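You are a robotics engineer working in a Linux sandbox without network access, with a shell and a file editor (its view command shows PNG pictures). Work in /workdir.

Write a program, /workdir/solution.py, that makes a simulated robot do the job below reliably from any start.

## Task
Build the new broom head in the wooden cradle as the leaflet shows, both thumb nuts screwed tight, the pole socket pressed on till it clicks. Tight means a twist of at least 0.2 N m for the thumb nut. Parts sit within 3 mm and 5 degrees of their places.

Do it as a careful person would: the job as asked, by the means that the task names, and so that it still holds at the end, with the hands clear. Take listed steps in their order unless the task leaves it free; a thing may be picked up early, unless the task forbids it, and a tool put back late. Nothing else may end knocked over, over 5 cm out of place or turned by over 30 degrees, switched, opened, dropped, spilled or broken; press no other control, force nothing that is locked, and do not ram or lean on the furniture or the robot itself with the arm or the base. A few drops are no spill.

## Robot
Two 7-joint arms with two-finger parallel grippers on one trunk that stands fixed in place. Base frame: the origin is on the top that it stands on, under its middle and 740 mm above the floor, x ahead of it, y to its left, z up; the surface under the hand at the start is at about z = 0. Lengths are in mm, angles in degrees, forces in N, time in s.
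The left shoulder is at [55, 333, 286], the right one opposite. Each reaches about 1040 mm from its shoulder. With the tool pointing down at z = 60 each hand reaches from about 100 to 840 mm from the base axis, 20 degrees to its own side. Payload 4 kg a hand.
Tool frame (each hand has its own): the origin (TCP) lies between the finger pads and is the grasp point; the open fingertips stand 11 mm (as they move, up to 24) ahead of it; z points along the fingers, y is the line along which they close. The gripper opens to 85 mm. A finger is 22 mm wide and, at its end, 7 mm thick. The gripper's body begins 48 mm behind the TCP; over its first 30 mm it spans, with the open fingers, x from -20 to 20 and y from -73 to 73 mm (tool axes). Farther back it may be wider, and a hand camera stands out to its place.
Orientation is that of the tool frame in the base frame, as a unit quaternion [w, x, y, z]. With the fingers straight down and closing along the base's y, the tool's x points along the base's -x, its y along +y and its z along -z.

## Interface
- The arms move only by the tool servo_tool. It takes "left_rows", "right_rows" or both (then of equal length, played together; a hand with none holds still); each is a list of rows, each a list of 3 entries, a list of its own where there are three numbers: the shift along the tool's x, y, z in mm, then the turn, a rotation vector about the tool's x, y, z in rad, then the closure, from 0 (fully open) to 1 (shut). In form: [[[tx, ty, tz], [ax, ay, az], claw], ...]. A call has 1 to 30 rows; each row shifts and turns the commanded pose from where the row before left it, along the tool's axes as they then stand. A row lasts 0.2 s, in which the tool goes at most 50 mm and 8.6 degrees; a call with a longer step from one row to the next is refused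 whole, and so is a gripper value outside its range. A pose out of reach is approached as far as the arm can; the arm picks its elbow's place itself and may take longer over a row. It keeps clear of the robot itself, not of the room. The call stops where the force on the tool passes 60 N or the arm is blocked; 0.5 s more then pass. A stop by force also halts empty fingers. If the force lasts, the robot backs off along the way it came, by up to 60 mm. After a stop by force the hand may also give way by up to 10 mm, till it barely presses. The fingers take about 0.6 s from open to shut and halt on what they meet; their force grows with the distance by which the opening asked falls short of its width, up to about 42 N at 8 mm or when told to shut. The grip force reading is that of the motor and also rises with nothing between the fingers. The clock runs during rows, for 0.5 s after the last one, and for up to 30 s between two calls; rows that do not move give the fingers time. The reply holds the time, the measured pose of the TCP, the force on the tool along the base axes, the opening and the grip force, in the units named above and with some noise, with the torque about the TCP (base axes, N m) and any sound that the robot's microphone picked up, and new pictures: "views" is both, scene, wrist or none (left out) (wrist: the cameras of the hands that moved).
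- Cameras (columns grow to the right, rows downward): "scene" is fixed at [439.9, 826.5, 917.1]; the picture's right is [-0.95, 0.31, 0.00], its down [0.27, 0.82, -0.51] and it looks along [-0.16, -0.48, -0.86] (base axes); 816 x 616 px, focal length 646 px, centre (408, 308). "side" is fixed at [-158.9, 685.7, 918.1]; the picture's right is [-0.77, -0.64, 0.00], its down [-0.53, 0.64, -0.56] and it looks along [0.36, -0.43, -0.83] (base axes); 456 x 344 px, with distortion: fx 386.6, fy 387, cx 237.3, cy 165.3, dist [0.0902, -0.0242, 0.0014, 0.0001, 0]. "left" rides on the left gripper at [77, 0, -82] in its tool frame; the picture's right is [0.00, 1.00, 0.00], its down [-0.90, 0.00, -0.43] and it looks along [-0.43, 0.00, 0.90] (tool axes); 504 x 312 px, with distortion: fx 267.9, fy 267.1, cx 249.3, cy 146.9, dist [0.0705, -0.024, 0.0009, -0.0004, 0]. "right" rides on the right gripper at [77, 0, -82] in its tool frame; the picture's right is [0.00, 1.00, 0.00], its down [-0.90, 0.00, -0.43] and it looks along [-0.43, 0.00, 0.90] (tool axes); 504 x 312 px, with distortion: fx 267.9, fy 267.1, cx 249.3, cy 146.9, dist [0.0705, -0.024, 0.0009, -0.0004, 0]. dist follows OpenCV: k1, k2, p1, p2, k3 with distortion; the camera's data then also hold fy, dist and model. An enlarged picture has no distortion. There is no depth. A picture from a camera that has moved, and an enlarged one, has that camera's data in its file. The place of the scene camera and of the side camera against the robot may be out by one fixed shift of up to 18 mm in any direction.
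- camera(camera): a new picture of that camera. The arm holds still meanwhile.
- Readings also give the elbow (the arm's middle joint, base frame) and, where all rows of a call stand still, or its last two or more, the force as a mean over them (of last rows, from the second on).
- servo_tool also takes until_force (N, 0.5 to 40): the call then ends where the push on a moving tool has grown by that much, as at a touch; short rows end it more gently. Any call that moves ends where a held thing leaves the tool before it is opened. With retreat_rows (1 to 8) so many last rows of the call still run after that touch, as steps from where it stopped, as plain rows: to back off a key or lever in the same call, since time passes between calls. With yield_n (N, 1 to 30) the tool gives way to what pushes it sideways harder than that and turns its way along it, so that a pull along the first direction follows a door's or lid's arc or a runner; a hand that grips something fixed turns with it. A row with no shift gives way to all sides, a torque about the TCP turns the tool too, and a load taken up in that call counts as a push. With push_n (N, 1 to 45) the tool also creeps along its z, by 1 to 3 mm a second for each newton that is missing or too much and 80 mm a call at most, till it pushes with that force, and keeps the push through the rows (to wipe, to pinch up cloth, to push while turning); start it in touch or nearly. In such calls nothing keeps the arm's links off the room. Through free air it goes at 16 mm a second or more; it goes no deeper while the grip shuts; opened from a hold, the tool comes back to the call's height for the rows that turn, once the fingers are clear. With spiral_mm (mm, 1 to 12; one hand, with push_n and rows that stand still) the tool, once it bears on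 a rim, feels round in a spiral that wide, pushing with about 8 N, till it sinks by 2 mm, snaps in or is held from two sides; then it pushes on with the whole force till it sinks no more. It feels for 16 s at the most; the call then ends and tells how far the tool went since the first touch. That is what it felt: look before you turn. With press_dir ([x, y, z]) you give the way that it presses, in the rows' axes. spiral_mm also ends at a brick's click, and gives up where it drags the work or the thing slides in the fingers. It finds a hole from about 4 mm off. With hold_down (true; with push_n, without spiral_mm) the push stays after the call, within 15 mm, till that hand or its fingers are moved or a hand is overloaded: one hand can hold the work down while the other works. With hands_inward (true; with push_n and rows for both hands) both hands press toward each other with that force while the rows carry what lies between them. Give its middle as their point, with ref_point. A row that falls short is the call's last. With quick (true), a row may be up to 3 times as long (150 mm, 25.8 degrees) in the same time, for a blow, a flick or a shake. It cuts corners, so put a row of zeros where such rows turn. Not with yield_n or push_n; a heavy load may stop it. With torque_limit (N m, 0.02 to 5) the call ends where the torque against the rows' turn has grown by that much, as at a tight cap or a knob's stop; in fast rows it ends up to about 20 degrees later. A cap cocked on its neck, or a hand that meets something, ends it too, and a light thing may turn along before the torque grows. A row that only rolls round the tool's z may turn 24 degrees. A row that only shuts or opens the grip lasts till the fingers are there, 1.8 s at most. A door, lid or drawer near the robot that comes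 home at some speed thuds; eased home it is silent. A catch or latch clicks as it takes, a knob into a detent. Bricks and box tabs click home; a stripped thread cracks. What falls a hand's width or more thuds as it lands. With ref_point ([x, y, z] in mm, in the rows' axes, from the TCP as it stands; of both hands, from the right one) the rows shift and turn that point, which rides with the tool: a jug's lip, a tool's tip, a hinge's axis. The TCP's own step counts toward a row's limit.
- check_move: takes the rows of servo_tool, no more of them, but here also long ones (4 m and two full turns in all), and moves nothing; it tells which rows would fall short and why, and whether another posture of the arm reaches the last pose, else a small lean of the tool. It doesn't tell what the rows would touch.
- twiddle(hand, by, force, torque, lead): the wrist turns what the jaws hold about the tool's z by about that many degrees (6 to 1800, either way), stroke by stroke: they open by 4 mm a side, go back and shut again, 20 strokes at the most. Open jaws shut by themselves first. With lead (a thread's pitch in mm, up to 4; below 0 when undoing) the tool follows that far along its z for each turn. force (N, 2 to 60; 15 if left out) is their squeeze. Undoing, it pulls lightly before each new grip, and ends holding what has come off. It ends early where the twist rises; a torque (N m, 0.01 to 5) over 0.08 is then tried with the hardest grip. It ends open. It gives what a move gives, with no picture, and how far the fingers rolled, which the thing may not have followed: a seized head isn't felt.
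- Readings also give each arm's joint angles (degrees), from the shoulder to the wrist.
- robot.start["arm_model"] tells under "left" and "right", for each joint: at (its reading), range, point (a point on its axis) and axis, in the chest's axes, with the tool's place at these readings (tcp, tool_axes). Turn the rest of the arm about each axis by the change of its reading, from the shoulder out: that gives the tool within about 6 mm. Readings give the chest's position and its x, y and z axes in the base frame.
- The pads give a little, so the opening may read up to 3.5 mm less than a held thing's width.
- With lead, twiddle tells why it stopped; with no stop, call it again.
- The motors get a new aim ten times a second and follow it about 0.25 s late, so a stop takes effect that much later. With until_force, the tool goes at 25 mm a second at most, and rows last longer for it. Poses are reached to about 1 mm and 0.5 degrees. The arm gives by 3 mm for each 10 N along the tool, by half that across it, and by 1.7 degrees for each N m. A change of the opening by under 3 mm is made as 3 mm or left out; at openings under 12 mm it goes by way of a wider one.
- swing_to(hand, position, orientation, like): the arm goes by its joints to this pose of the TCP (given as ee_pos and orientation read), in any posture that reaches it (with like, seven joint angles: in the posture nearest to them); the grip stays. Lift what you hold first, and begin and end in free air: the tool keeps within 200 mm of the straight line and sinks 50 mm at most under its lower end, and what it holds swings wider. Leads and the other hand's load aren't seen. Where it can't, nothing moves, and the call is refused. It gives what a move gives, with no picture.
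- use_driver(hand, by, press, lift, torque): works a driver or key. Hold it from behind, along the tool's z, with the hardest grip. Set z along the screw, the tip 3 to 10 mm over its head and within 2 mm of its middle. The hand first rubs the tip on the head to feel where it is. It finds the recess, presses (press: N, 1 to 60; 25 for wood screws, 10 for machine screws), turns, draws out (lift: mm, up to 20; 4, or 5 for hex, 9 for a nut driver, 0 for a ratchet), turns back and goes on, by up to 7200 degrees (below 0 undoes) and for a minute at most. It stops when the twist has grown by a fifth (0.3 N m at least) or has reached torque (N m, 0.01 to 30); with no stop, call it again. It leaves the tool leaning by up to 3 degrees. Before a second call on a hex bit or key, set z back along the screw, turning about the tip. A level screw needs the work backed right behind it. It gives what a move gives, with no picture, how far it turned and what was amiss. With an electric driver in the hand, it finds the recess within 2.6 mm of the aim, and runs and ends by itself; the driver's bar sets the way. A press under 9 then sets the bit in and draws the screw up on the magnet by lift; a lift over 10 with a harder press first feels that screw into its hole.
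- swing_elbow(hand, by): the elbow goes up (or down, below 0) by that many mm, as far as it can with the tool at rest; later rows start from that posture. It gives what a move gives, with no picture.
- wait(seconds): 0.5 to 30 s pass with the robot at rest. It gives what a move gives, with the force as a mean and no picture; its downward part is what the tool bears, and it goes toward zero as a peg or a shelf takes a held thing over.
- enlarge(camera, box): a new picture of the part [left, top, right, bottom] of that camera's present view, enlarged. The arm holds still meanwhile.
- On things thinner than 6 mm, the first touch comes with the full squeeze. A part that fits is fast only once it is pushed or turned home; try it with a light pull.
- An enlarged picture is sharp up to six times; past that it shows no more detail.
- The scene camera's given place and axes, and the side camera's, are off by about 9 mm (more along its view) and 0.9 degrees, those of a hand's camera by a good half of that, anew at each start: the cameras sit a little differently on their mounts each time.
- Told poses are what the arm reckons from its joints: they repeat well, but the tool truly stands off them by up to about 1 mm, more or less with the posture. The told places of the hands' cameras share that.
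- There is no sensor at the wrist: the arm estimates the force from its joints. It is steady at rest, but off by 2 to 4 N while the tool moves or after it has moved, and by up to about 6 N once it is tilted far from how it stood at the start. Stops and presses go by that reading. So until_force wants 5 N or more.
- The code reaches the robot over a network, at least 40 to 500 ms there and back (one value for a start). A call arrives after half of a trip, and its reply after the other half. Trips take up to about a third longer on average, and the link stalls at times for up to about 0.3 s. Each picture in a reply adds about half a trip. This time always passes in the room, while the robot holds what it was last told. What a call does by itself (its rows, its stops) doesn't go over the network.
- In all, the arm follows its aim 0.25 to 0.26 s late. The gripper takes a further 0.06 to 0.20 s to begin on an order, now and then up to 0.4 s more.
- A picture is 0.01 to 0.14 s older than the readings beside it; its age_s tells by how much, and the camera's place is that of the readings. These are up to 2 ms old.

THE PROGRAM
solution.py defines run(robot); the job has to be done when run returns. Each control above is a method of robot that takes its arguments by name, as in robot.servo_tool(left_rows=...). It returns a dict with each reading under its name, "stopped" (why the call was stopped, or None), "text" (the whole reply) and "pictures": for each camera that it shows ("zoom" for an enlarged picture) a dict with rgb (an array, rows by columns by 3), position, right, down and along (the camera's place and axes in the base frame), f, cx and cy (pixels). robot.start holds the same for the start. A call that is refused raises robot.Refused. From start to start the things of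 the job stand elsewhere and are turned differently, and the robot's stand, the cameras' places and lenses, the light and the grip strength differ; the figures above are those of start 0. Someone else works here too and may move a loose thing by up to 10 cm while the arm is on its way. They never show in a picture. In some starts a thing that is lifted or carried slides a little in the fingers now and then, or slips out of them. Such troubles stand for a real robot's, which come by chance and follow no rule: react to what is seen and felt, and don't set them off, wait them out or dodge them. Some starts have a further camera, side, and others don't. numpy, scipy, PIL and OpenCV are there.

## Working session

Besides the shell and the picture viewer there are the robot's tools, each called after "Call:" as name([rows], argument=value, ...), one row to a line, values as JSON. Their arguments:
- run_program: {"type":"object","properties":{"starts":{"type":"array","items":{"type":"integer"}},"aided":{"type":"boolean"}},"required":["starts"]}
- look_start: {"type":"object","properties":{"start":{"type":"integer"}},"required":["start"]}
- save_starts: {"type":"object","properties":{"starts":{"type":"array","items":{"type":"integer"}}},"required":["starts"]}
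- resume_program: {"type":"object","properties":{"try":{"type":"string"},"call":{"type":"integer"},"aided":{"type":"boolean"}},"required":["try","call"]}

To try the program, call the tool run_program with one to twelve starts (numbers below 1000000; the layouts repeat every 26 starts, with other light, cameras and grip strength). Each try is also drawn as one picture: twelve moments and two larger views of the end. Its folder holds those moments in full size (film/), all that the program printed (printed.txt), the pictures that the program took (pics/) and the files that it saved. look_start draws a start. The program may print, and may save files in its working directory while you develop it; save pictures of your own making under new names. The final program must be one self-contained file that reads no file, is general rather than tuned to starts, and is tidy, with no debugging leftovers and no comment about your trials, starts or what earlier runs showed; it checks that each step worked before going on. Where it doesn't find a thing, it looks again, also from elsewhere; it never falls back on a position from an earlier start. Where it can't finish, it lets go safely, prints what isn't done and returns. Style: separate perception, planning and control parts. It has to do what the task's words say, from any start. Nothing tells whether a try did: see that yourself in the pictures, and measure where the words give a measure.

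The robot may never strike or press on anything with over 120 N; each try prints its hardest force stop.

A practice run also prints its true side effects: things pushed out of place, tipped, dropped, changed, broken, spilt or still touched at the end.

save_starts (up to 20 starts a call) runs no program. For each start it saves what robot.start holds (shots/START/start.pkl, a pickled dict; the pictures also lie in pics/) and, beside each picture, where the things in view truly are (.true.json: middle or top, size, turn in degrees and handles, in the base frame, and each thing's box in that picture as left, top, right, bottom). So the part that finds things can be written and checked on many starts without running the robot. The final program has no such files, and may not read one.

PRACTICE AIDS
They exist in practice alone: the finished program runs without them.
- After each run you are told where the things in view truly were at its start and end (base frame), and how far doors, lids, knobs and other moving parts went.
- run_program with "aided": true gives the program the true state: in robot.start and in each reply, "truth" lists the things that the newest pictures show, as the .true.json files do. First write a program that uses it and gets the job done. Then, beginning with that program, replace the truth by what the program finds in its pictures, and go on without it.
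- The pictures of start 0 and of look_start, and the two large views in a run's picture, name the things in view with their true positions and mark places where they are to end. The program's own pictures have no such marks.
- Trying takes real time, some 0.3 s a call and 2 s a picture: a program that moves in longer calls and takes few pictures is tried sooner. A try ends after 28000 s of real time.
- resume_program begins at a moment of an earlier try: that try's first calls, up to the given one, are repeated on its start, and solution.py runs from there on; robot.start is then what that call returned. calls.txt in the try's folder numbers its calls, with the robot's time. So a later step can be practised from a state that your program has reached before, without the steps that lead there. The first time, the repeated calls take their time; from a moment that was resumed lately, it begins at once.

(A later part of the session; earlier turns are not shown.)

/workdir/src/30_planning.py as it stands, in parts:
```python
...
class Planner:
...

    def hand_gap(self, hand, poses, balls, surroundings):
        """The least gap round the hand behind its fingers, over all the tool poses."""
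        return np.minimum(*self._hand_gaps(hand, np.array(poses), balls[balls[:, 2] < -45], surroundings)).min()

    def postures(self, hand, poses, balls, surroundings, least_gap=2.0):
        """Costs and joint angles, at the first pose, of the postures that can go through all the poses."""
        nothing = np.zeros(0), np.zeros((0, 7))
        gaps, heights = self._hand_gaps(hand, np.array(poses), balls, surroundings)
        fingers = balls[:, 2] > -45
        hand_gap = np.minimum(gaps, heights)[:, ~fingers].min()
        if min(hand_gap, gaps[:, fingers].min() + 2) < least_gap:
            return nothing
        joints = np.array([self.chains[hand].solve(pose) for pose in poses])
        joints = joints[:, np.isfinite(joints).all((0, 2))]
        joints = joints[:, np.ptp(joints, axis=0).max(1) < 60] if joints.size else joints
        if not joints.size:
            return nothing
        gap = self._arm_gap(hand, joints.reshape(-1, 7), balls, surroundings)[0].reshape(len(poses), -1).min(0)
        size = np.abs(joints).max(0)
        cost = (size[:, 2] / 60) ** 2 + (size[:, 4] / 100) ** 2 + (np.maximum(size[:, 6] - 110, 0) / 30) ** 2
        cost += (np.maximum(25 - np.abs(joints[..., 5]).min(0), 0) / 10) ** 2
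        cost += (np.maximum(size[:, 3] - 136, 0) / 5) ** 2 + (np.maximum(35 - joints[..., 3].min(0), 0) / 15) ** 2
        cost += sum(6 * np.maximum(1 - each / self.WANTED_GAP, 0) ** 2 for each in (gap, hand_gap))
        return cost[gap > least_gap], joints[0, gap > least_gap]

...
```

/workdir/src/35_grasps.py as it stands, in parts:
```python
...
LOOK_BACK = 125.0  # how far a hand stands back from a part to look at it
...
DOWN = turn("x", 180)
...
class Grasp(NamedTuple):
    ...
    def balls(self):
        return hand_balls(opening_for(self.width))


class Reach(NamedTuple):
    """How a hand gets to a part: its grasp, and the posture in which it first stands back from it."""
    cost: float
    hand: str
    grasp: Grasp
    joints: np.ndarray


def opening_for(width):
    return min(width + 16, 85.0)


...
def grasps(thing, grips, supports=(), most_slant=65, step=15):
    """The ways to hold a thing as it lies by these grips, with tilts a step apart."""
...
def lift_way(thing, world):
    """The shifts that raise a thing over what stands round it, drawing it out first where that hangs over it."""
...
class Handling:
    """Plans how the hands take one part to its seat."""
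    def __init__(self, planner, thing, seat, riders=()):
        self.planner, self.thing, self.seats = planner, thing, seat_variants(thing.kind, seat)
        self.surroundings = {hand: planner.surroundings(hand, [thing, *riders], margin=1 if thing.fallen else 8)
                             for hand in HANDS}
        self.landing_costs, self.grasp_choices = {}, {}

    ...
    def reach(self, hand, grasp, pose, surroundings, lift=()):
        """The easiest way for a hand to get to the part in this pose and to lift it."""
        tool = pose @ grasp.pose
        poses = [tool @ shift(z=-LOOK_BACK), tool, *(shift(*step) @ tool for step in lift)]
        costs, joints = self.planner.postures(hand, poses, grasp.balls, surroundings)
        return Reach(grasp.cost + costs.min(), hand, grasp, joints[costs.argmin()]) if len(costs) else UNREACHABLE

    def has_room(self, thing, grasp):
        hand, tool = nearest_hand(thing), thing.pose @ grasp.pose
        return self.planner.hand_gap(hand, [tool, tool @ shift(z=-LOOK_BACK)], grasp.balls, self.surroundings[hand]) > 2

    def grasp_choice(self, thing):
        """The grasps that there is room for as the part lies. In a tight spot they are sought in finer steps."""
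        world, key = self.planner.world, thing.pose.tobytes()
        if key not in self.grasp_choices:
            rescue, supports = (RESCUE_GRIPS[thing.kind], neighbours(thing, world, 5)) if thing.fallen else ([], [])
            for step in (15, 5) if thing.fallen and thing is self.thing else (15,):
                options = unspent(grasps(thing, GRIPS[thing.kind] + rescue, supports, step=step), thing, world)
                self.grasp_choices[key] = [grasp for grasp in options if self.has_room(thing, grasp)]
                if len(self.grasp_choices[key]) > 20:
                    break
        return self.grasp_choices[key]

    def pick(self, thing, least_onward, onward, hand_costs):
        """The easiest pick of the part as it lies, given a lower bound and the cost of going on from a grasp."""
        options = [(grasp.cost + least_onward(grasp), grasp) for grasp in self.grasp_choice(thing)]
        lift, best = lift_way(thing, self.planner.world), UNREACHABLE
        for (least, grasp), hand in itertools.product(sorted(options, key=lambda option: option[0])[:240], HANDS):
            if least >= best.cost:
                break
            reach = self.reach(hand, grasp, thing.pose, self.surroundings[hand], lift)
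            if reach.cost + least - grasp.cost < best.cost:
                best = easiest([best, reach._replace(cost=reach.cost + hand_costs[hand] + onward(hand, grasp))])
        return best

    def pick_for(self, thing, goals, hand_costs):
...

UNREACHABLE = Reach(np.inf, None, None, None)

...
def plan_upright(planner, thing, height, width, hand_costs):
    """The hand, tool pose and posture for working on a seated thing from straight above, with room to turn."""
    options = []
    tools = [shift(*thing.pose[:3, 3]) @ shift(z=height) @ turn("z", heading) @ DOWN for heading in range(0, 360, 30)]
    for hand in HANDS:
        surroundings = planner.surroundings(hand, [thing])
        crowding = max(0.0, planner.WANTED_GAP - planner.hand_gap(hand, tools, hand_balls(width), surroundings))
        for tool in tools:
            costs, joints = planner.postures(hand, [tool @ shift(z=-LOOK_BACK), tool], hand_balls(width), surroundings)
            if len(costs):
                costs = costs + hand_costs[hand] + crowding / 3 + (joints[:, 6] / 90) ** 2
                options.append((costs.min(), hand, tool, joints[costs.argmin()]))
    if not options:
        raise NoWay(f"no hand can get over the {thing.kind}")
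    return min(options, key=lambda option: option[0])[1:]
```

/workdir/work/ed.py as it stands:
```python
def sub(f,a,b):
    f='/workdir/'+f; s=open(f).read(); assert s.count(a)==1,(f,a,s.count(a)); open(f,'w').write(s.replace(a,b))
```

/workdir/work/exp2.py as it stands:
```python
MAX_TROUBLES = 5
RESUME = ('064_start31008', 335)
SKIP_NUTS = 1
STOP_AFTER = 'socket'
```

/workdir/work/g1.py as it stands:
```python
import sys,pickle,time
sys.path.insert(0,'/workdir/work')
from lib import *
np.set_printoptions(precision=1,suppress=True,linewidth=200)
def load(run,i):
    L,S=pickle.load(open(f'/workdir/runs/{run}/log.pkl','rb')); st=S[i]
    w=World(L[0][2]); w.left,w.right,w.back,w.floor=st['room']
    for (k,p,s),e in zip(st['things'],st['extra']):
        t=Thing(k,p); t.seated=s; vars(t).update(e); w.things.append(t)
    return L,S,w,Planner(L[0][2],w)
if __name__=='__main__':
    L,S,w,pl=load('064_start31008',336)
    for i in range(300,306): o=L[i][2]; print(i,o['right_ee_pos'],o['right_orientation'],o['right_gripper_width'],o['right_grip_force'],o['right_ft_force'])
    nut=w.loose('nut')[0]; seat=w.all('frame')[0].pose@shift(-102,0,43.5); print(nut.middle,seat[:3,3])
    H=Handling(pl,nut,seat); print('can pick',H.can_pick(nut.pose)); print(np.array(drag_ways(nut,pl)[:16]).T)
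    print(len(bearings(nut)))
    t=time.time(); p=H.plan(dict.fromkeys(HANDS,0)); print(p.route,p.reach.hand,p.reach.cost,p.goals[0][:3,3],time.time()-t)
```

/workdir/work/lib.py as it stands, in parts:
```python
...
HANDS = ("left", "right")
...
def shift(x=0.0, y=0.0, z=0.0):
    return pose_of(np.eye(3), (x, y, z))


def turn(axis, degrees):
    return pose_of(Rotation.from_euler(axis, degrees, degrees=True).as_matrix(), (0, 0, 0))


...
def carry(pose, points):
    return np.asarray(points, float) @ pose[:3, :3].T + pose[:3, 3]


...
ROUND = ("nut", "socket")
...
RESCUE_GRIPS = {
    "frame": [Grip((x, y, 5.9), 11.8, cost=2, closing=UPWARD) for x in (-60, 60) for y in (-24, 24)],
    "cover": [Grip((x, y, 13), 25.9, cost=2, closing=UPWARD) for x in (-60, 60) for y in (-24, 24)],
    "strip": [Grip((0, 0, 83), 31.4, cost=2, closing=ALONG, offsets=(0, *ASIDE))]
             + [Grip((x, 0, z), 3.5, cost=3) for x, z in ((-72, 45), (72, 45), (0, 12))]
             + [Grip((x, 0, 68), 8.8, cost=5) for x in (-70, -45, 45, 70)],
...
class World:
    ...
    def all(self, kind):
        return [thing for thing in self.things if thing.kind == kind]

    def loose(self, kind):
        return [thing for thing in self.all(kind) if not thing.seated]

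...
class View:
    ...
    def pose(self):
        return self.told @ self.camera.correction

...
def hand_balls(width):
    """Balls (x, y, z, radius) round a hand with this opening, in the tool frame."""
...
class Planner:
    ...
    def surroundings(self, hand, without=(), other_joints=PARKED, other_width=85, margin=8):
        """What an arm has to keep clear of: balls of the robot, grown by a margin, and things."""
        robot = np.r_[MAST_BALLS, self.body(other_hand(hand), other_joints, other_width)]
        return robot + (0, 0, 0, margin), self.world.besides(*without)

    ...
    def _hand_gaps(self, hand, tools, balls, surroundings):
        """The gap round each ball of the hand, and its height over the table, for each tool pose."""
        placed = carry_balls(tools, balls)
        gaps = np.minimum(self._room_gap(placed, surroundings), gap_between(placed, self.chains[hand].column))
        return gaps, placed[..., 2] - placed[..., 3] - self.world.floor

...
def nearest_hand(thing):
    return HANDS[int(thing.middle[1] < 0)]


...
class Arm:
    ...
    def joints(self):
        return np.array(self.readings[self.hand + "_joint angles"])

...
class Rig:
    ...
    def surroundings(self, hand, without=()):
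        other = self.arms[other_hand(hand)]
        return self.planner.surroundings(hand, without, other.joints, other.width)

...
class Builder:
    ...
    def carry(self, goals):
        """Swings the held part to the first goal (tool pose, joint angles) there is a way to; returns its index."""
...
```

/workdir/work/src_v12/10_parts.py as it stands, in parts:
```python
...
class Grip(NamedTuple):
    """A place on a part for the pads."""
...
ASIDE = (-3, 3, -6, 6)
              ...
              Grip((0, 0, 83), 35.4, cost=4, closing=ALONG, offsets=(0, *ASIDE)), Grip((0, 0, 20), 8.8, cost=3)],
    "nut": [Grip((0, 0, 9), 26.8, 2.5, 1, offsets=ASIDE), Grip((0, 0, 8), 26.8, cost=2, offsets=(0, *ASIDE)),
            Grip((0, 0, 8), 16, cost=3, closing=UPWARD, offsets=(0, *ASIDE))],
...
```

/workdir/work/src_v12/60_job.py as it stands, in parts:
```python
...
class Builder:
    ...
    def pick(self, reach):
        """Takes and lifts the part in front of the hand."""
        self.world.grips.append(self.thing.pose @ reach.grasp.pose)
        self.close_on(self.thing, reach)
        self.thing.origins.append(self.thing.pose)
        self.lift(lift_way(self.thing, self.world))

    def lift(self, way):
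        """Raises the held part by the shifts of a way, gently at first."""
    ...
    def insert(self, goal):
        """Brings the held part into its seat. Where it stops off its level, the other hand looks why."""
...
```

```bash
cd /workdir && cat > work/g2.py <<'E'
from g1 import *
L,S,w,pl=load('064_start31008',336)
nut=w.loose('nut')[0]; seat=w.all('frame')[0].pose@shift(102,0,43.5); H=Handling(pl,nut,seat)
h='right'; balls=hand_balls(43); f=balls[:,2]>-45
for pos in [(95.2,279.7),(95.5,282.8)]:
 for lean in (0,10,-10,20,-20):
  for back in (125,60):
   P=list(itertools.product(range(0,360,10),range(-60,61,5),(-6,0,6)))
   T=np.array([shift(*pos,6)@turn('z',a)@DOWN@turn('x',lean)@turn('y',b)@shift(o,0,-24) for a,b,o in P])
   g=np.concatenate([np.minimum(pl._hand_gaps(h,t,balls,H.surroundings[h])[0],pl._hand_gaps(h,t@shift(z=-back),balls,H.surroundings[h])[0]) for t in np.array_split(T,20)])
   m=np.minimum(g[:,f].min(1),g[:,~f].min(1)-2); i=m.argmax()
   print(pos,lean,back,(m>0).sum(),P[i],round(m[i],1),g[i].argsort()[:3],np.sort(g[i])[:3])
for g in H.grasp_choice(nut): 
    t=nut.pose@g.pose; gg=pl._hand_gaps(h,np.array([t,t@shift(z=-125)]+[shift(*s)@t for s in lift_way(nut,w)]),balls,H.surroundings[h])[0]; print(t[:3,2],t[:3,1],gg[:,f].min(1),gg[:,~f].min(1))
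E
cd work && python3 g2.py | sed 's/np.float64//g;s/np.int64//g;s/array//g'
```

```text
(95.2, 279.7) 0 125 1 (270, -20, 6) 1.0 [ 2  3 27] [1.  1.3 3.5]
(95.2, 279.7) 0 60 1 (270, -20, 6) 1.0 [ 2  3 27] [1.  1.3 3.5]
(95.2, 279.7) 10 125 2 (290, -20, 6) 0.9 [27 28  2] [ 2.9  3.2 10.8]
(95.2, 279.7) 10 60 1 (290, -20, 6) 0.9 [27 26 28] [2.9 3.  3.2]
(95.2, 279.7) -10 125 0 (90, 50, -6) -0.6 [20  4 23] [1.4 5.5 6.2]
(95.2, 279.7) -10 60 0 (90, 55, 0) -1.9 [19  4 22] [0.1 1.2 1.3]
(95.2, 279.7) 20 125 3 (290, -20, 6) 4.7 [27 29  3] [ 6.7  8.7 12. ]
(95.2, 279.7) 20 60 1 (270, -25, 6) 1.7 [ 3 27  2] [3.6 3.7 4.2]
(95.2, 279.7) -20 125 2 (150, 15, -6) 3.3 [ 6  7 26] [3.8 5.1 5.3]
(95.2, 279.7) -20 60 2 (150, 15, -6) 3.3 [ 6  7 26] [3.8 5.1 5.3]
(95.5, 282.8) 0 125 0 (270, -20, 6) -1.9 [ 2  3 27] [-1.9 -1.7  1.1]
(95.5, 282.8) 0 60 0 (270, -20, 6) -1.9 [ 2  3 27] [-1.9 -1.7  1.1]
(95.5, 282.8) 10 125 0 (270, -40, 6) -0.1 [ 2 26  3] [1.5 1.9 3.8]
(95.5, 282.8) 10 60 0 (270, -25, 6) -1.8 [ 2  3 29] [-0.2 -0.2  0.2]
(95.5, 282.8) -10 125 0 (90, 50, -6) -0.4 [20  4  5] [1.6 2.6 6.2]
(95.5, 282.8) -10 60 0 (90, 55, 0) -2.0 [ 4 19  5] [-1.7 -0.   3. ]
(95.5, 282.8) 20 125 1 (290, -20, 6) 1.6 [27 29  3] [3.6 8.7 9.1]
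(95.5, 282.8) 20 60 1 (270, -30, 6) 1.5 [ 2  3 23] [2.  2.1 3.5]
(95.5, 282.8) -20 125 1 (150, 15, -6) 0.5 [ 6 26  7] [2.4 2.5 3.6]
(95.5, 282.8) -20 60 1 (150, 15, -6) 0.5 [ 6 26  7] [2.4 2.5 3.6]
[ 0.2  0.4 -0.9] [-0.9  0.5 -0. ] [-14.1  38.6 -13.3] [ 7.7 17.4  7. ]
[ 0.2  0.4 -0.9] [-0.9  0.5 -0. ] [-14.7  29.  -14.5] [ 1.1 38.2  0.3]
[ 0.2  0.5 -0.9] [-0.9  0.3 -0. ] [-11.2  45.8 -10.5] [13.4 34.3 12.7]
[ 0.1  0.4 -0.9] [-0.9  0.3 -0. ] [-11.9  35.9 -11.1] [ 4.8 44.1  4.3]
[ 0.2  0.4 -0.9] [-0.9  0.5 -0. ] [-16.1  35.5 -15.5] [ 4.5 20.6  3.8]
[ 0.2  0.4 -0.9] [-0.9  0.5 -0. ] [-11.8  42.  -11.1] [11.2 13.9 10.6]
[ 0.2  0.4 -0.9] [-0.9  0.5 -0. ] [-9.5 45.1 -8.8] [14.4 10.6 13.8]
[ 0.2  0.4 -0.9] [-0.9  0.5 -0. ] [-12.5  32.1 -12.2] [ 4.3 40.9  3.5]
[ 0.2  0.4 -0.9] [-0.9  0.5 -0. ] [-10.3  35.2  -9.8] [ 6.8 43.6  6.4]
[ 0.3  0.4 -0.9] [-0.8  0.6 -0. ] [-14.5  34.  -14.4] [ 1.8 15.9  1.1]
[ 0.3  0.4 -0.9] [-0.8  0.6 -0. ] [-12.8  37.  -12.4] [ 5.  12.7  4.3]
[-0.   0.3 -0.9] [-1. -0. -0.] [ 1.  34.9  1.7] [ 3.4 38.1 -1.9]
[ 0.1  0.3 -0.9] [-1.   0.2 -0. ] [-3.3 38.2 -2.7] [ 2.4 34.4  2. ]
[ 0.2  0.5 -0.9] [-0.9  0.3 -0. ] [-13.9  42.6 -13.1] [11.  37.5 10.2]
[ 0.2  0.5 -0.9] [-0.9  0.3 -0. ] [-8.4 49.3 -7.7] [16.3 30.9 15.5]
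[ 0.2  0.5 -0.9] [-0.9  0.3 -0. ] [-16.4  39.1 -15.6] [ 8.2 40.3  7.5]
[ 0.2  0.5 -0.9] [-0.9  0.3 -0. ] [-5.6 52.5 -4.9] [18.8 27.7 18.2]
[ 0.1  0.4 -0.9] [-0.9  0.3 -0. ] [-14.3  33.  -13.7] [ 2.5 41.3  2.2]
[ 0.1  0.4 -0.9] [-0.9  0.3 -0. ] [-6.5 42.3 -5.8] [ 9.5 49.8  9.1]
[ 0.1  0.3 -0.9] [-0.9  0.3 -0. ] [-7.3 32.1 -7.1] [ 1.1 30.   0.7]
[ 0.2  0.4 -0.9] [-0.9  0.5 -0. ] [-14.4  38.1 -13.6] [ 7.2 17.9  6.6]
[ 0.2  0.4 -0.9] [-0.9  0.5 -0. ] [-16.4  35.  -15.9] [ 4.1 21.1  3.3]
[ 0.2  0.4 -0.9] [-0.9  0.5 -0. ] [-12.3  41.3 -11.5] [10.4 14.6  9.8]
[ 0.2  0.4 -0.9] [-0.9  0.5 -0. ] [-9.9 44.7 -9.2] [14.  11.1 13.4]
[ 0.2  0.4 -0.9] [-0.9  0.5 -0. ] [-12.7  31.7 -12.5] [ 4.  40.5  3.1]
[ 0.2  0.4 -0.9] [-0.9  0.5 -0. ] [-10.6  34.8 -10.1] [ 6.5 43.3  6.1]
[ 0.3  0.4 -0.9] [-0.8  0.6 -0. ] [-14.9  33.3 -14.8] [ 1.  16.6  0.3]
[ 0.3  0.4 -0.9] [-0.8  0.6 -0. ] [-13.1  36.6 -12.8] [ 4.5 13.2  3.8]
[ 0.5  0.5 -0.7] [-0.7  0.8 -0. ] [-16.7  48.9 -16.6] [6.4 8.1 6.2]
[ 0.5  0.5 -0.7] [-0.7  0.8 -0. ] [-18.7  45.  -18.9] [2.2 7.8 2. ]
[ 0.5  0.4 -0.8] [-0.7  0.8 -0. ] [-16.   43.3 -15.9] [4.1 8.1 3.7]
[ 0.6  0.5 -0.6] [ 0.7 -0.8  0. ] [-16.3  58.2 -15.7] [ 3.2 22.2  3.3]
[ 0.6  0.5 -0.6] [ 0.7 -0.8  0. ] [-17.   62.4 -16.8] [ 8.8 32.7  9. ]
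[ 0.6  0.5 -0.6] [ 0.7 -0.8  0. ] [-19.3  57.7 -19.3] [ 5.6 31.6  5.8]
[ 0.7  0.6 -0.5] [ 0.7 -0.8  0. ] [-16.7  68.4 -16.2] [18.5 36.  18.8]
[ 0.7  0.6 -0.5] [ 0.7 -0.8  0. ] [-18.5  62.9 -18.4] [13.9 38.7 14.4]
[ 0.7  0.4 -0.6] [ 0.5 -0.9  0. ] [-21.9  52.5 -22.2] [ 2.4 78.7  2.5]
[ 0.7  0.4 -0.5] [ 0.5 -0.9  0. ] [-20.9  58.3 -20.8] [ 9.2 74.2  9.7]
[ 0.7  0.4 -0.5] [ 0.5 -0.9  0. ] [-23.9  52.8 -24.2] [ 3.4 75.3  4. ]
[-0.   0.3 -0.9] [-1. -0. -0.] [ 0.7 34.9  1.4] [ 3.1 37.7 -1.9]
[ 0.1  0.7 -0.7] [ 1.  -0.2  0. ] [-12.4  39.  -11.8] [ 1.2 22.9  1.1]
[ 0.1  0.6 -0.8] [-1.   0.2 -0. ] [-6.  43.9 -5.5] [7.8 5.  6.3]
[ 0.1  0.6 -0.8] [-1.   0.2 -0. ] [-9.6 43.3 -9. ] [7.5 8.2 6.3]
[ 0.1  0.6 -0.8] [-1.   0.2 -0. ] [-13.1  42.7 -12.4] [ 7.2 11.4  6.3]
[ 0.1  0.3 -0.9] [-1.   0.2 -0. ] [-3.6 37.9 -3. ] [ 2.1 34.1  1.8]
[ 0.2  0.5 -0.8] [-0.9  0.3 -0. ] [-10.8  55.2 -10.2] [21.1  5.7 20.6]
[ 0.2  0.5 -0.8] [-0.9  0.3 -0. ] [-13.7  51.7 -13. ] [17.7  8.  17.2]
[ 0.2  0.5 -0.8] [-0.9  0.3 -0. ] [-7.9 56.  -7.3] [24.5  3.5 24.1]
[ 0.2  0.5 -0.8] [-0.9  0.3 -0. ] [-16.5  47.9 -15.7] [13.9 10.4 13.5]
[ 0.2  0.5 -0.9] [-0.9  0.3 -0. ] [-11.6  45.4 -10.9] [13.1 34.8 12.3]
[ 0.2  0.5 -0.9] [-0.9  0.3 -0. ] [-14.3  42.1 -13.5] [10.6 37.9  9.9]
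[ 0.2  0.5 -0.9] [-0.9  0.3 -0. ] [-8.9 48.6 -8.2] [15.6 31.5 14.9]
[ 0.2  0.5 -0.9] [-0.9  0.3 -0. ] [-16.8  38.7 -16. ] [ 7.9 40.7  7.1]
[ 0.2  0.5 -0.9] [-0.9  0.3 -0. ] [-6.  52.1 -5.4] [18.5 28.2 17.8]
[ 0.1  0.4 -0.9] [-0.9  0.3 -0. ] [-12.2  35.5 -11.5] [ 4.5 43.7  4. ]
[ 0.1  0.4 -0.9] [-0.9  0.3 -0. ] [-14.7  32.3 -14.2] [ 2.2 40.9  1.7]
[ 0.1  0.4 -0.9] [-0.9  0.3 -0. ] [-6.9 41.9 -6.2] [ 9.2 49.4  8.8]
```

```bash
cd /workdir && python3 - <<'E'
import sys; sys.path.insert(0,'work')
from ed import sub
G='src/35_grasps.py'
sub('src/30_planning.py','''        """The least gap round the hand behind its fingers, over all the tool poses."""
        return np.minimum(*self._hand_gaps(hand, np.array(poses), balls[balls[:, 2] < -45], surroundings)).min()
''','''        """The least gaps, over all the tool poses, round the whole hand and round its body behind the fingers."""
        gaps, heights = self._hand_gaps(hand, np.array(poses), balls, surroundings)
        fingers = balls[:, 2] > -45
        body_gap = np.minimum(gaps, heights)[:, ~fingers].min()
        return min(body_gap, gaps[:, fingers].min() + 2), body_gap
''')
sub('src/30_planning.py','def hand_gap(self,','def least_gaps(self,')
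sub('src/30_planning.py','''        gaps, heights = self._hand_gaps(hand, np.array(poses), balls, surroundings)
        fingers = balls[:, 2] > -45
        hand_gap = np.minimum(gaps, heights)[:, ~fingers].min()
        if min(hand_gap, gaps[:, fingers].min() + 2) < least_gap:
''','''        hand_gap, body_gap = self.least_gaps(hand, poses, balls, surroundings)
        if hand_gap < least_gap:
''')
sub('src/30_planning.py','for each in (gap, hand_gap))','for each in (gap, body_gap))')
sub(G,'''        crowding = max(0.0, planner.WANTED_GAP - planner.hand_gap(hand, tools, hand_balls(width), surroundings))
''','''        crowding = max(0.0, planner.WANTED_GAP - planner.least_gaps(hand, tools, hand_balls(width), surroundings)[1])
''')
sub(G,'''        return self.planner.hand_gap(hand, [tool, tool @ shift(z=-LOOK_BACK)], grasp.balls, self.surroundings[hand]) > 2
''','''        gap, _ = self.planner.least_gaps(hand, [tool, tool @ shift(z=-LOOK_BACK)], grasp.balls, self.surroundings[hand])
        return gap > 2
''')
sub(G,'margin=1 if thing.fallen else 8','margin=-1 if thing.fallen else 8')
sub(G,'''    """How a hand gets to a part: its grasp, and the posture in which it first stands back from it."""
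    cost: float
    hand: str
    grasp: Grasp
    joints: np.ndarray
''','''    """How a hand gets to a part: its grasp, the posture in which it first stands back, and the shifts that follow."""
    cost: float
    hand: str = None
    grasp: Grasp = None
    joints: np.ndarray = None
    lift: list = ()
''')
sub(G,'Reach(np.inf, None, None, None)','Reach(np.inf)')
sub(G,'''        return Reach(grasp.cost + costs.min(), hand, grasp, joints[costs.argmin()]) if len(costs) else UNREACHABLE''','''        return Reach(grasp.cost + costs.min(), hand, grasp, joints[costs.argmin()], lift) if len(costs) else UNREACHABLE''')
sub(G,'''            reach = self.reach(hand, grasp, thing.pose, self.surroundings[hand], lift)
''','''            reach = self.reach(hand, grasp, thing.pose, self.surroundings[hand], lift)
            if not reach.hand and thing.fallen and thing.kind in ROUND:
                backward = [-100 * (thing.pose @ grasp.pose)[:3, 2]]
                reach = self.reach(hand, grasp, thing.pose, self.surroundings[hand], backward)
''')
sub(G,'''        return hand_balls(opening_for(self.width))
''','''        return hand_balls(opening_for(self.width) if self.width else 0)
''')
sub('src/60_job.py','''        self.lift(lift_way(self.thing, self.world))
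''','''        self.lift(reach.lift)
''')
E
work/build.sh work/exp2.py; awk 'length>120' src/*.py; cd work; python3 g3.py | tail -n +5
```

```text
False 0 drag right 12.324566380424365 [ 85.6 225.5  16.4] 20.244820833206177
[ 7.2  2.  12. ] [ 0.3  0.5 -0.8]
False 0 drag right 13.093737807159865 [ 85.9 228.6  16.4] 19.436435222625732
[ 7.4  1.1 12. ] [ 0.3  0.5 -0.8]
```

```bash
cd /workdir && python3 - <<'E'
import sys; sys.path.insert(0,'work')
from ed import sub
G='src/35_grasps.py'
sub(G,'''        hand, tool = nearest_hand(thing), thing.pose @ grasp.pose
        gap, _ = self.planner.least_gaps(hand, [tool, tool @ shift(z=-LOOK_BACK)], grasp.balls, self.surroundings[hand])
        return gap > 2
''','''        poses = [thing.pose @ grasp.pose @ shift(z=-back) for back in (0, LOOK_BACK)]
        return any(self.planner.least_gaps(hand, poses, grasp.balls, self.surroundings[hand])[0] > 2 for hand in HANDS)
''')
sub('src/10_parts.py','''Grip((0, 0, 8), 26.8, cost=2, offsets=(0, *ASIDE)),''','''Grip((0, 0, 8), 26.8, cost=2, offsets=(0, *ASIDE, -8, 8)),''')
E
work/build.sh work/exp2.py; awk 'length>120' src/*.py; cd work; python3 g3.py | tail -n +5
```

```text
False 0 drag right 20.576033105752845 [ 81.3 200.9  16.4] 30.828713417053223
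[ 2.  -7.2 13. ] [ 0.6  0.4 -0.7]
False 0 drag right 13.093737807159865 [ 85.9 228.6  16.4] 31.53700542449951
[ 7.4  1.1 12. ] [ 0.3  0.5 -0.8]
```

```bash
cd /workdir && cat > work/g2.py <<'E'
from g1 import *
L,S,w,pl=load('064_start31008',336)
nut=w.loose('nut')[0]; seat=w.all('frame')[0].pose@shift(102,0,43.5); H=Handling(pl,nut,seat)
h='right'; balls=hand_balls(42.8); f=balls[:,2]>-45
print(nut.pose, nut.middle)
G=grasps(nut,RESCUE_GRIPS['nut'][1:2],[],step=5); print(len(G))
R=[]
for g in G:
    t=nut.pose@g.pose
    if t[1,2]<0.2 or abs(t[0,2])>.4: continue
    gg=pl._hand_gaps(h,np.array([t,t@shift(z=-125)]),balls,H.surroundings[h])[0]; R.append((min(gg[:,f].min(),gg[:,~f].min()-2),t[:3,2],t[:3,1],carry(t,[0,0,22])-nut.middle,gg[:,f].min(1),gg[:,~f].min(1)))
for r in sorted(R,key=lambda r:-r[0])[:8]: print(*r)
E
cd work && python3 g2.py
```

```text
[[  0.9  -0.5   0.   95.2]
 [ -0.5  -0.9  -0.  279.7]
 [  0.    0.   -1.   16.4]
 [  0.    0.    0.    1. ]] [ 95.2 279.7   8.4]
5004
3.4898772516177132 [-0.   0.3 -0.9] [-1. -0. -0.] [ 0.1 -8.  -1.3] [ 4.7 34.7] [ 5.5 41.7]
2.676762149297211 [-0.   0.3 -0.9] [-1. -0. -0.] [ 0.1 -6.  -1.1] [ 2.7 34.9] [ 5.1 39.7]
0.3586465396074061 [ 0.1  0.3 -0.9] [-1.   0.2 -0. ] [-1.3 -7.9 -1.3] [ 0.4 41.8] [ 5.7 38. ]
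-0.36501580763027874 [ 0.1  0.6 -0.8] [ 1.  -0.2  0. ] [-0.9 -5.5  1.9] [-0.4 40.6] [ 1.8 34.5]
-0.36501580763027874 [ 0.1  0.6 -0.8] [-1.   0.2 -0. ] [-0.9 -5.5  1.9] [-0.4 40.6] [17.  4.]
-0.38178278705599666 [-0.   0.3 -0.9] [-1. -0. -0.] [ 0.  -2.8 -1. ] [-0.4 35. ] [ 2.5 36.9]
-0.7950640937770075 [-0.   0.4 -0.9] [-1. -0. -0.] [ 0.1 -8.8 -0.2] [ 5.7 31.9] [ 1.2 54.9]
-0.8708419893903354 [-0.   0.4 -0.9] [-1. -0. -0.] [ 0.1 -6.5 -0.2] [ 3.5 31.9] [ 1.1 53.9]
```

```bash
cd /workdir && sed -i 's/if thing.fallen and thing is self.thing else/if thing.fallen and thing.pose is self.thing.pose else/' src/35_grasps.py && work/build.sh work/exp2.py && cd work && python3 g3.py | tail -n +5
```

```text
True 4 table right 10.289158661551594 [ 280. -240.   16.] 25.61162042617798
[ 0.1 -5.7 -3. ] [-0.   0.3 -0.9]
True 3 other hand right 17.664428342136944 [200.4 312.  117.4] 21.048371076583862
[ 0.3 -5.6 -3. ] [-0.   0.3 -0.9]
```

Call:
resume_program(try="064_start31008", call=335, aided=true)

```text
start 31008: the program crashed; ended at 1338 s after 207 calls; force stops 0; side effects: none; picture: runs/066_start31008/film.png
truly, at the start (base frame, mm): slotted frame middle [313.0, 194.0, 25.0], turned -92.0 degrees; bristle block middle [55.0, 571.0, 50.0], turned -55.0 degrees; bristle block middle [101.0, 604.0, 50.0], turned -55.0 degrees; bristle block middle [113.0, 490.0, 50.0], turned -55.0 degrees; bristle block middle [159.0, 522.0, 50.0], turned -55.0 degrees; squeegee strip middle [310.0, 463.0, 50.0], turned -101.0 degrees; head cover middle [145.0, -17.0, 23.0], turned 119.0 degrees; thumb nut middle [281.0, -173.0, 8.0], turned -24.0 degrees; thumb nut middle [68.0, 241.0, 8.0], turned 2.0 degrees; pole socket middle [113.0, -186.0, 15.0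], turned -114.0 degrees; leaflet middle [518.0, 196.0, 133.0], turned -88.0 degrees; bristle holder middle [107.0, 547.0, 18.0], turned -55.0 degrees; refill carton middle [560.0, -230.0, 60.0], turned -96.0 degrees
truly, at the end (base frame, mm): slotted frame middle [200.0, 211.0, 99.0], turned -89.0 degrees; bristle block middle [182.0, 257.0, 64.0], turned 91.0 degrees; head cover middle [200.0, 210.0, 109.0], turned 90.0 degrees; thumb nut middle [201.0, 109.0, 120.0], turned -19.0 degrees; thumb nut middle [95.0, 280.0, 8.0], turned -70.0 degrees; pole socket middle [113.0, -186.0, 15.0], turned -114.0 degrees
While fitting the nut: the fingers did not close on the nut.
While fitting the nut: the fingers did not close on the nut.
While fitting the nut: the fingers did not close on the nut.
While fitting the nut: the fingers did not close on the nut.
While fitting the nut: no way was found for the right arm.
While fitting the nut: no way was found for the right arm.
too many troubles
```

```bash
cd /workdir && cut -c1-170 runs/066_start31008/notes.txt | head -40
```

```text
[335] plan table right 10.3 w26.8 25s
[343] inspect nut r True sup 0.79 mid [ 96.3 279.8   8.4] moved [ 0.9 -0.6  0.   0.   0.  -0. ] TRUE-EST [-1.3  0.2 -0.4] tilt 180/180
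[346] inspect nut r True sup 0.72 mid [ 96.3 279.5   8.4] moved [ 0.2  0.2  0.   0.   0.  -0. ] TRUE-EST [-1.3  0.5 -0.4] tilt 180/180
[350] Error close_on off [ -0.3  -0.4 -19.3  -0.1   0.2  -0.1] w 0.0 26.8 tipz 19.9 grasp [  6.9  12.  -11.6  10.5 -18.1  59.4]
[350] pick TROUBLE the fingers did not close on the nut
[350] bring TROUBLE the fingers did not close on the nut
[353] let_go 1
[360] examine cover r True sup 0.72 mid [201.1 210.2 109.5] moved [ 0.1 -0.3  0.9  0.5 -0.1  0.6] TRUE-EST [-1.1 -0.2 -0.5]
[380] make_sure [ 96.4 280.   10.4] -> 0.77 [ 95.5 279.8   8.5] TRUE-EST [-0.5  0.2 -0.5] tilt 180/180
[380] find_fallen nut True
[380] recover 
[380] plan other hand right 17.1 w26.8 20s
[387] inspect nut r True sup 0.79 mid [ 96.3 279.9   8.5] moved [ 0.6  0.5  0.  -0.   0.  -0. ] TRUE-EST [-1.3  0.1 -0.5] tilt 180/180
[390] inspect nut r True sup 0.76 mid [ 95.8 279.    8.5] moved [-1.   0.3 -0.  -0.   0.  -0. ] TRUE-EST [-0.8  1.  -0.5] tilt 180/180
[394] Error close_on off [  0.   -0.6 -18.7  -0.1   0.1   0.1] w 0.0 26.8 tipz 19.3 grasp [-10.6   8.9 -11.6  24.4  -8.9 138.2]
[394] pick TROUBLE the fingers did not close on the nut
[394] bring TROUBLE the fingers did not close on the nut
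[397] let_go 1
[404] examine cover r True sup 0.64 mid [201.  210.3 109. ] moved [ 0.2 -0.4  0.4  0.  -0.1  0.3] TRUE-EST [-1.  -0.3  0. ]
[424] make_sure [ 97.  279.7   9.4] -> 0.82 [ 95.4 279.7   8.3] TRUE-EST [-0.4  0.3 -0.3] tilt 180/180
[424] find_fallen nut True
[424] recover 
[424] plan other hand right 21.3 w26.8 22s
[431] inspect nut r True sup 0.77 mid [ 96.4 279.9   8.3] moved [ 1.   0.3  0.  -0.   0.  -0. ] TRUE-EST [-1.4  0.1 -0.3] tilt 180/180
[434] inspect nut r True sup 0.73 mid [ 96.3 279.8   8.3] moved [-0.1  0.1 -0.   0.   0.   0. ] TRUE-EST [-1.3  0.2 -0.3] tilt 180/180
[438] Error close_on off [ -0.4  -0.3 -28.7  -0.    0.    0. ] w 0.0 26.8 tipz 28.8 grasp [ -5.4   9.3 -11.6  20.9 -12.1 118.6]
[438] pick TROUBLE the fingers did not close on the nut
[438] bring TROUBLE the fingers did not close on the nut
[441] let_go 1
[448] examine cover r True sup 0.71 mid [201.2 210.3 109.2] moved [ 0.2 -0.5  0.7  0.4 -0.1  0.5] TRUE-EST [-1.2 -0.3 -0.2]
[468] make_sure [ 96.4 280.   10.5] -> 0.78 [ 95.3 279.8   8. ] TRUE-EST [-0.3  0.2 -0. ] tilt 180/180
[468] find_fallen nut True
[468] recover 
[468] plan table right 19.3 w26.8 20s
[474] inspect nut r True sup 0.79 mid [ 96.2 280.4   8. ] moved [-0.5 -0.9 -0.   0.  -0.   0. ] TRUE-EST [-1.2 -0.4 -0. ] tilt 180/180
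[477] inspect nut r True sup 0.74 mid [ 96.1 279.9   8. ] moved [ 0.4  0.1  0.   0.  -0.   0. ] TRUE-EST [-1.1  0.1 -0. ] tilt 180/180
[481] Error close_on off [  0.1  -0.1 -22.1   0.1  -0.1  -0. ] w 0.0 26.8 tipz 22.3 grasp [ 15.5   2.7 -11.9   1.7 -20.    9.9]
[481] pick TROUBLE the fingers did not close on the nut
[481] bring TROUBLE the fingers did not close on the nut
[484] let_go 1
```

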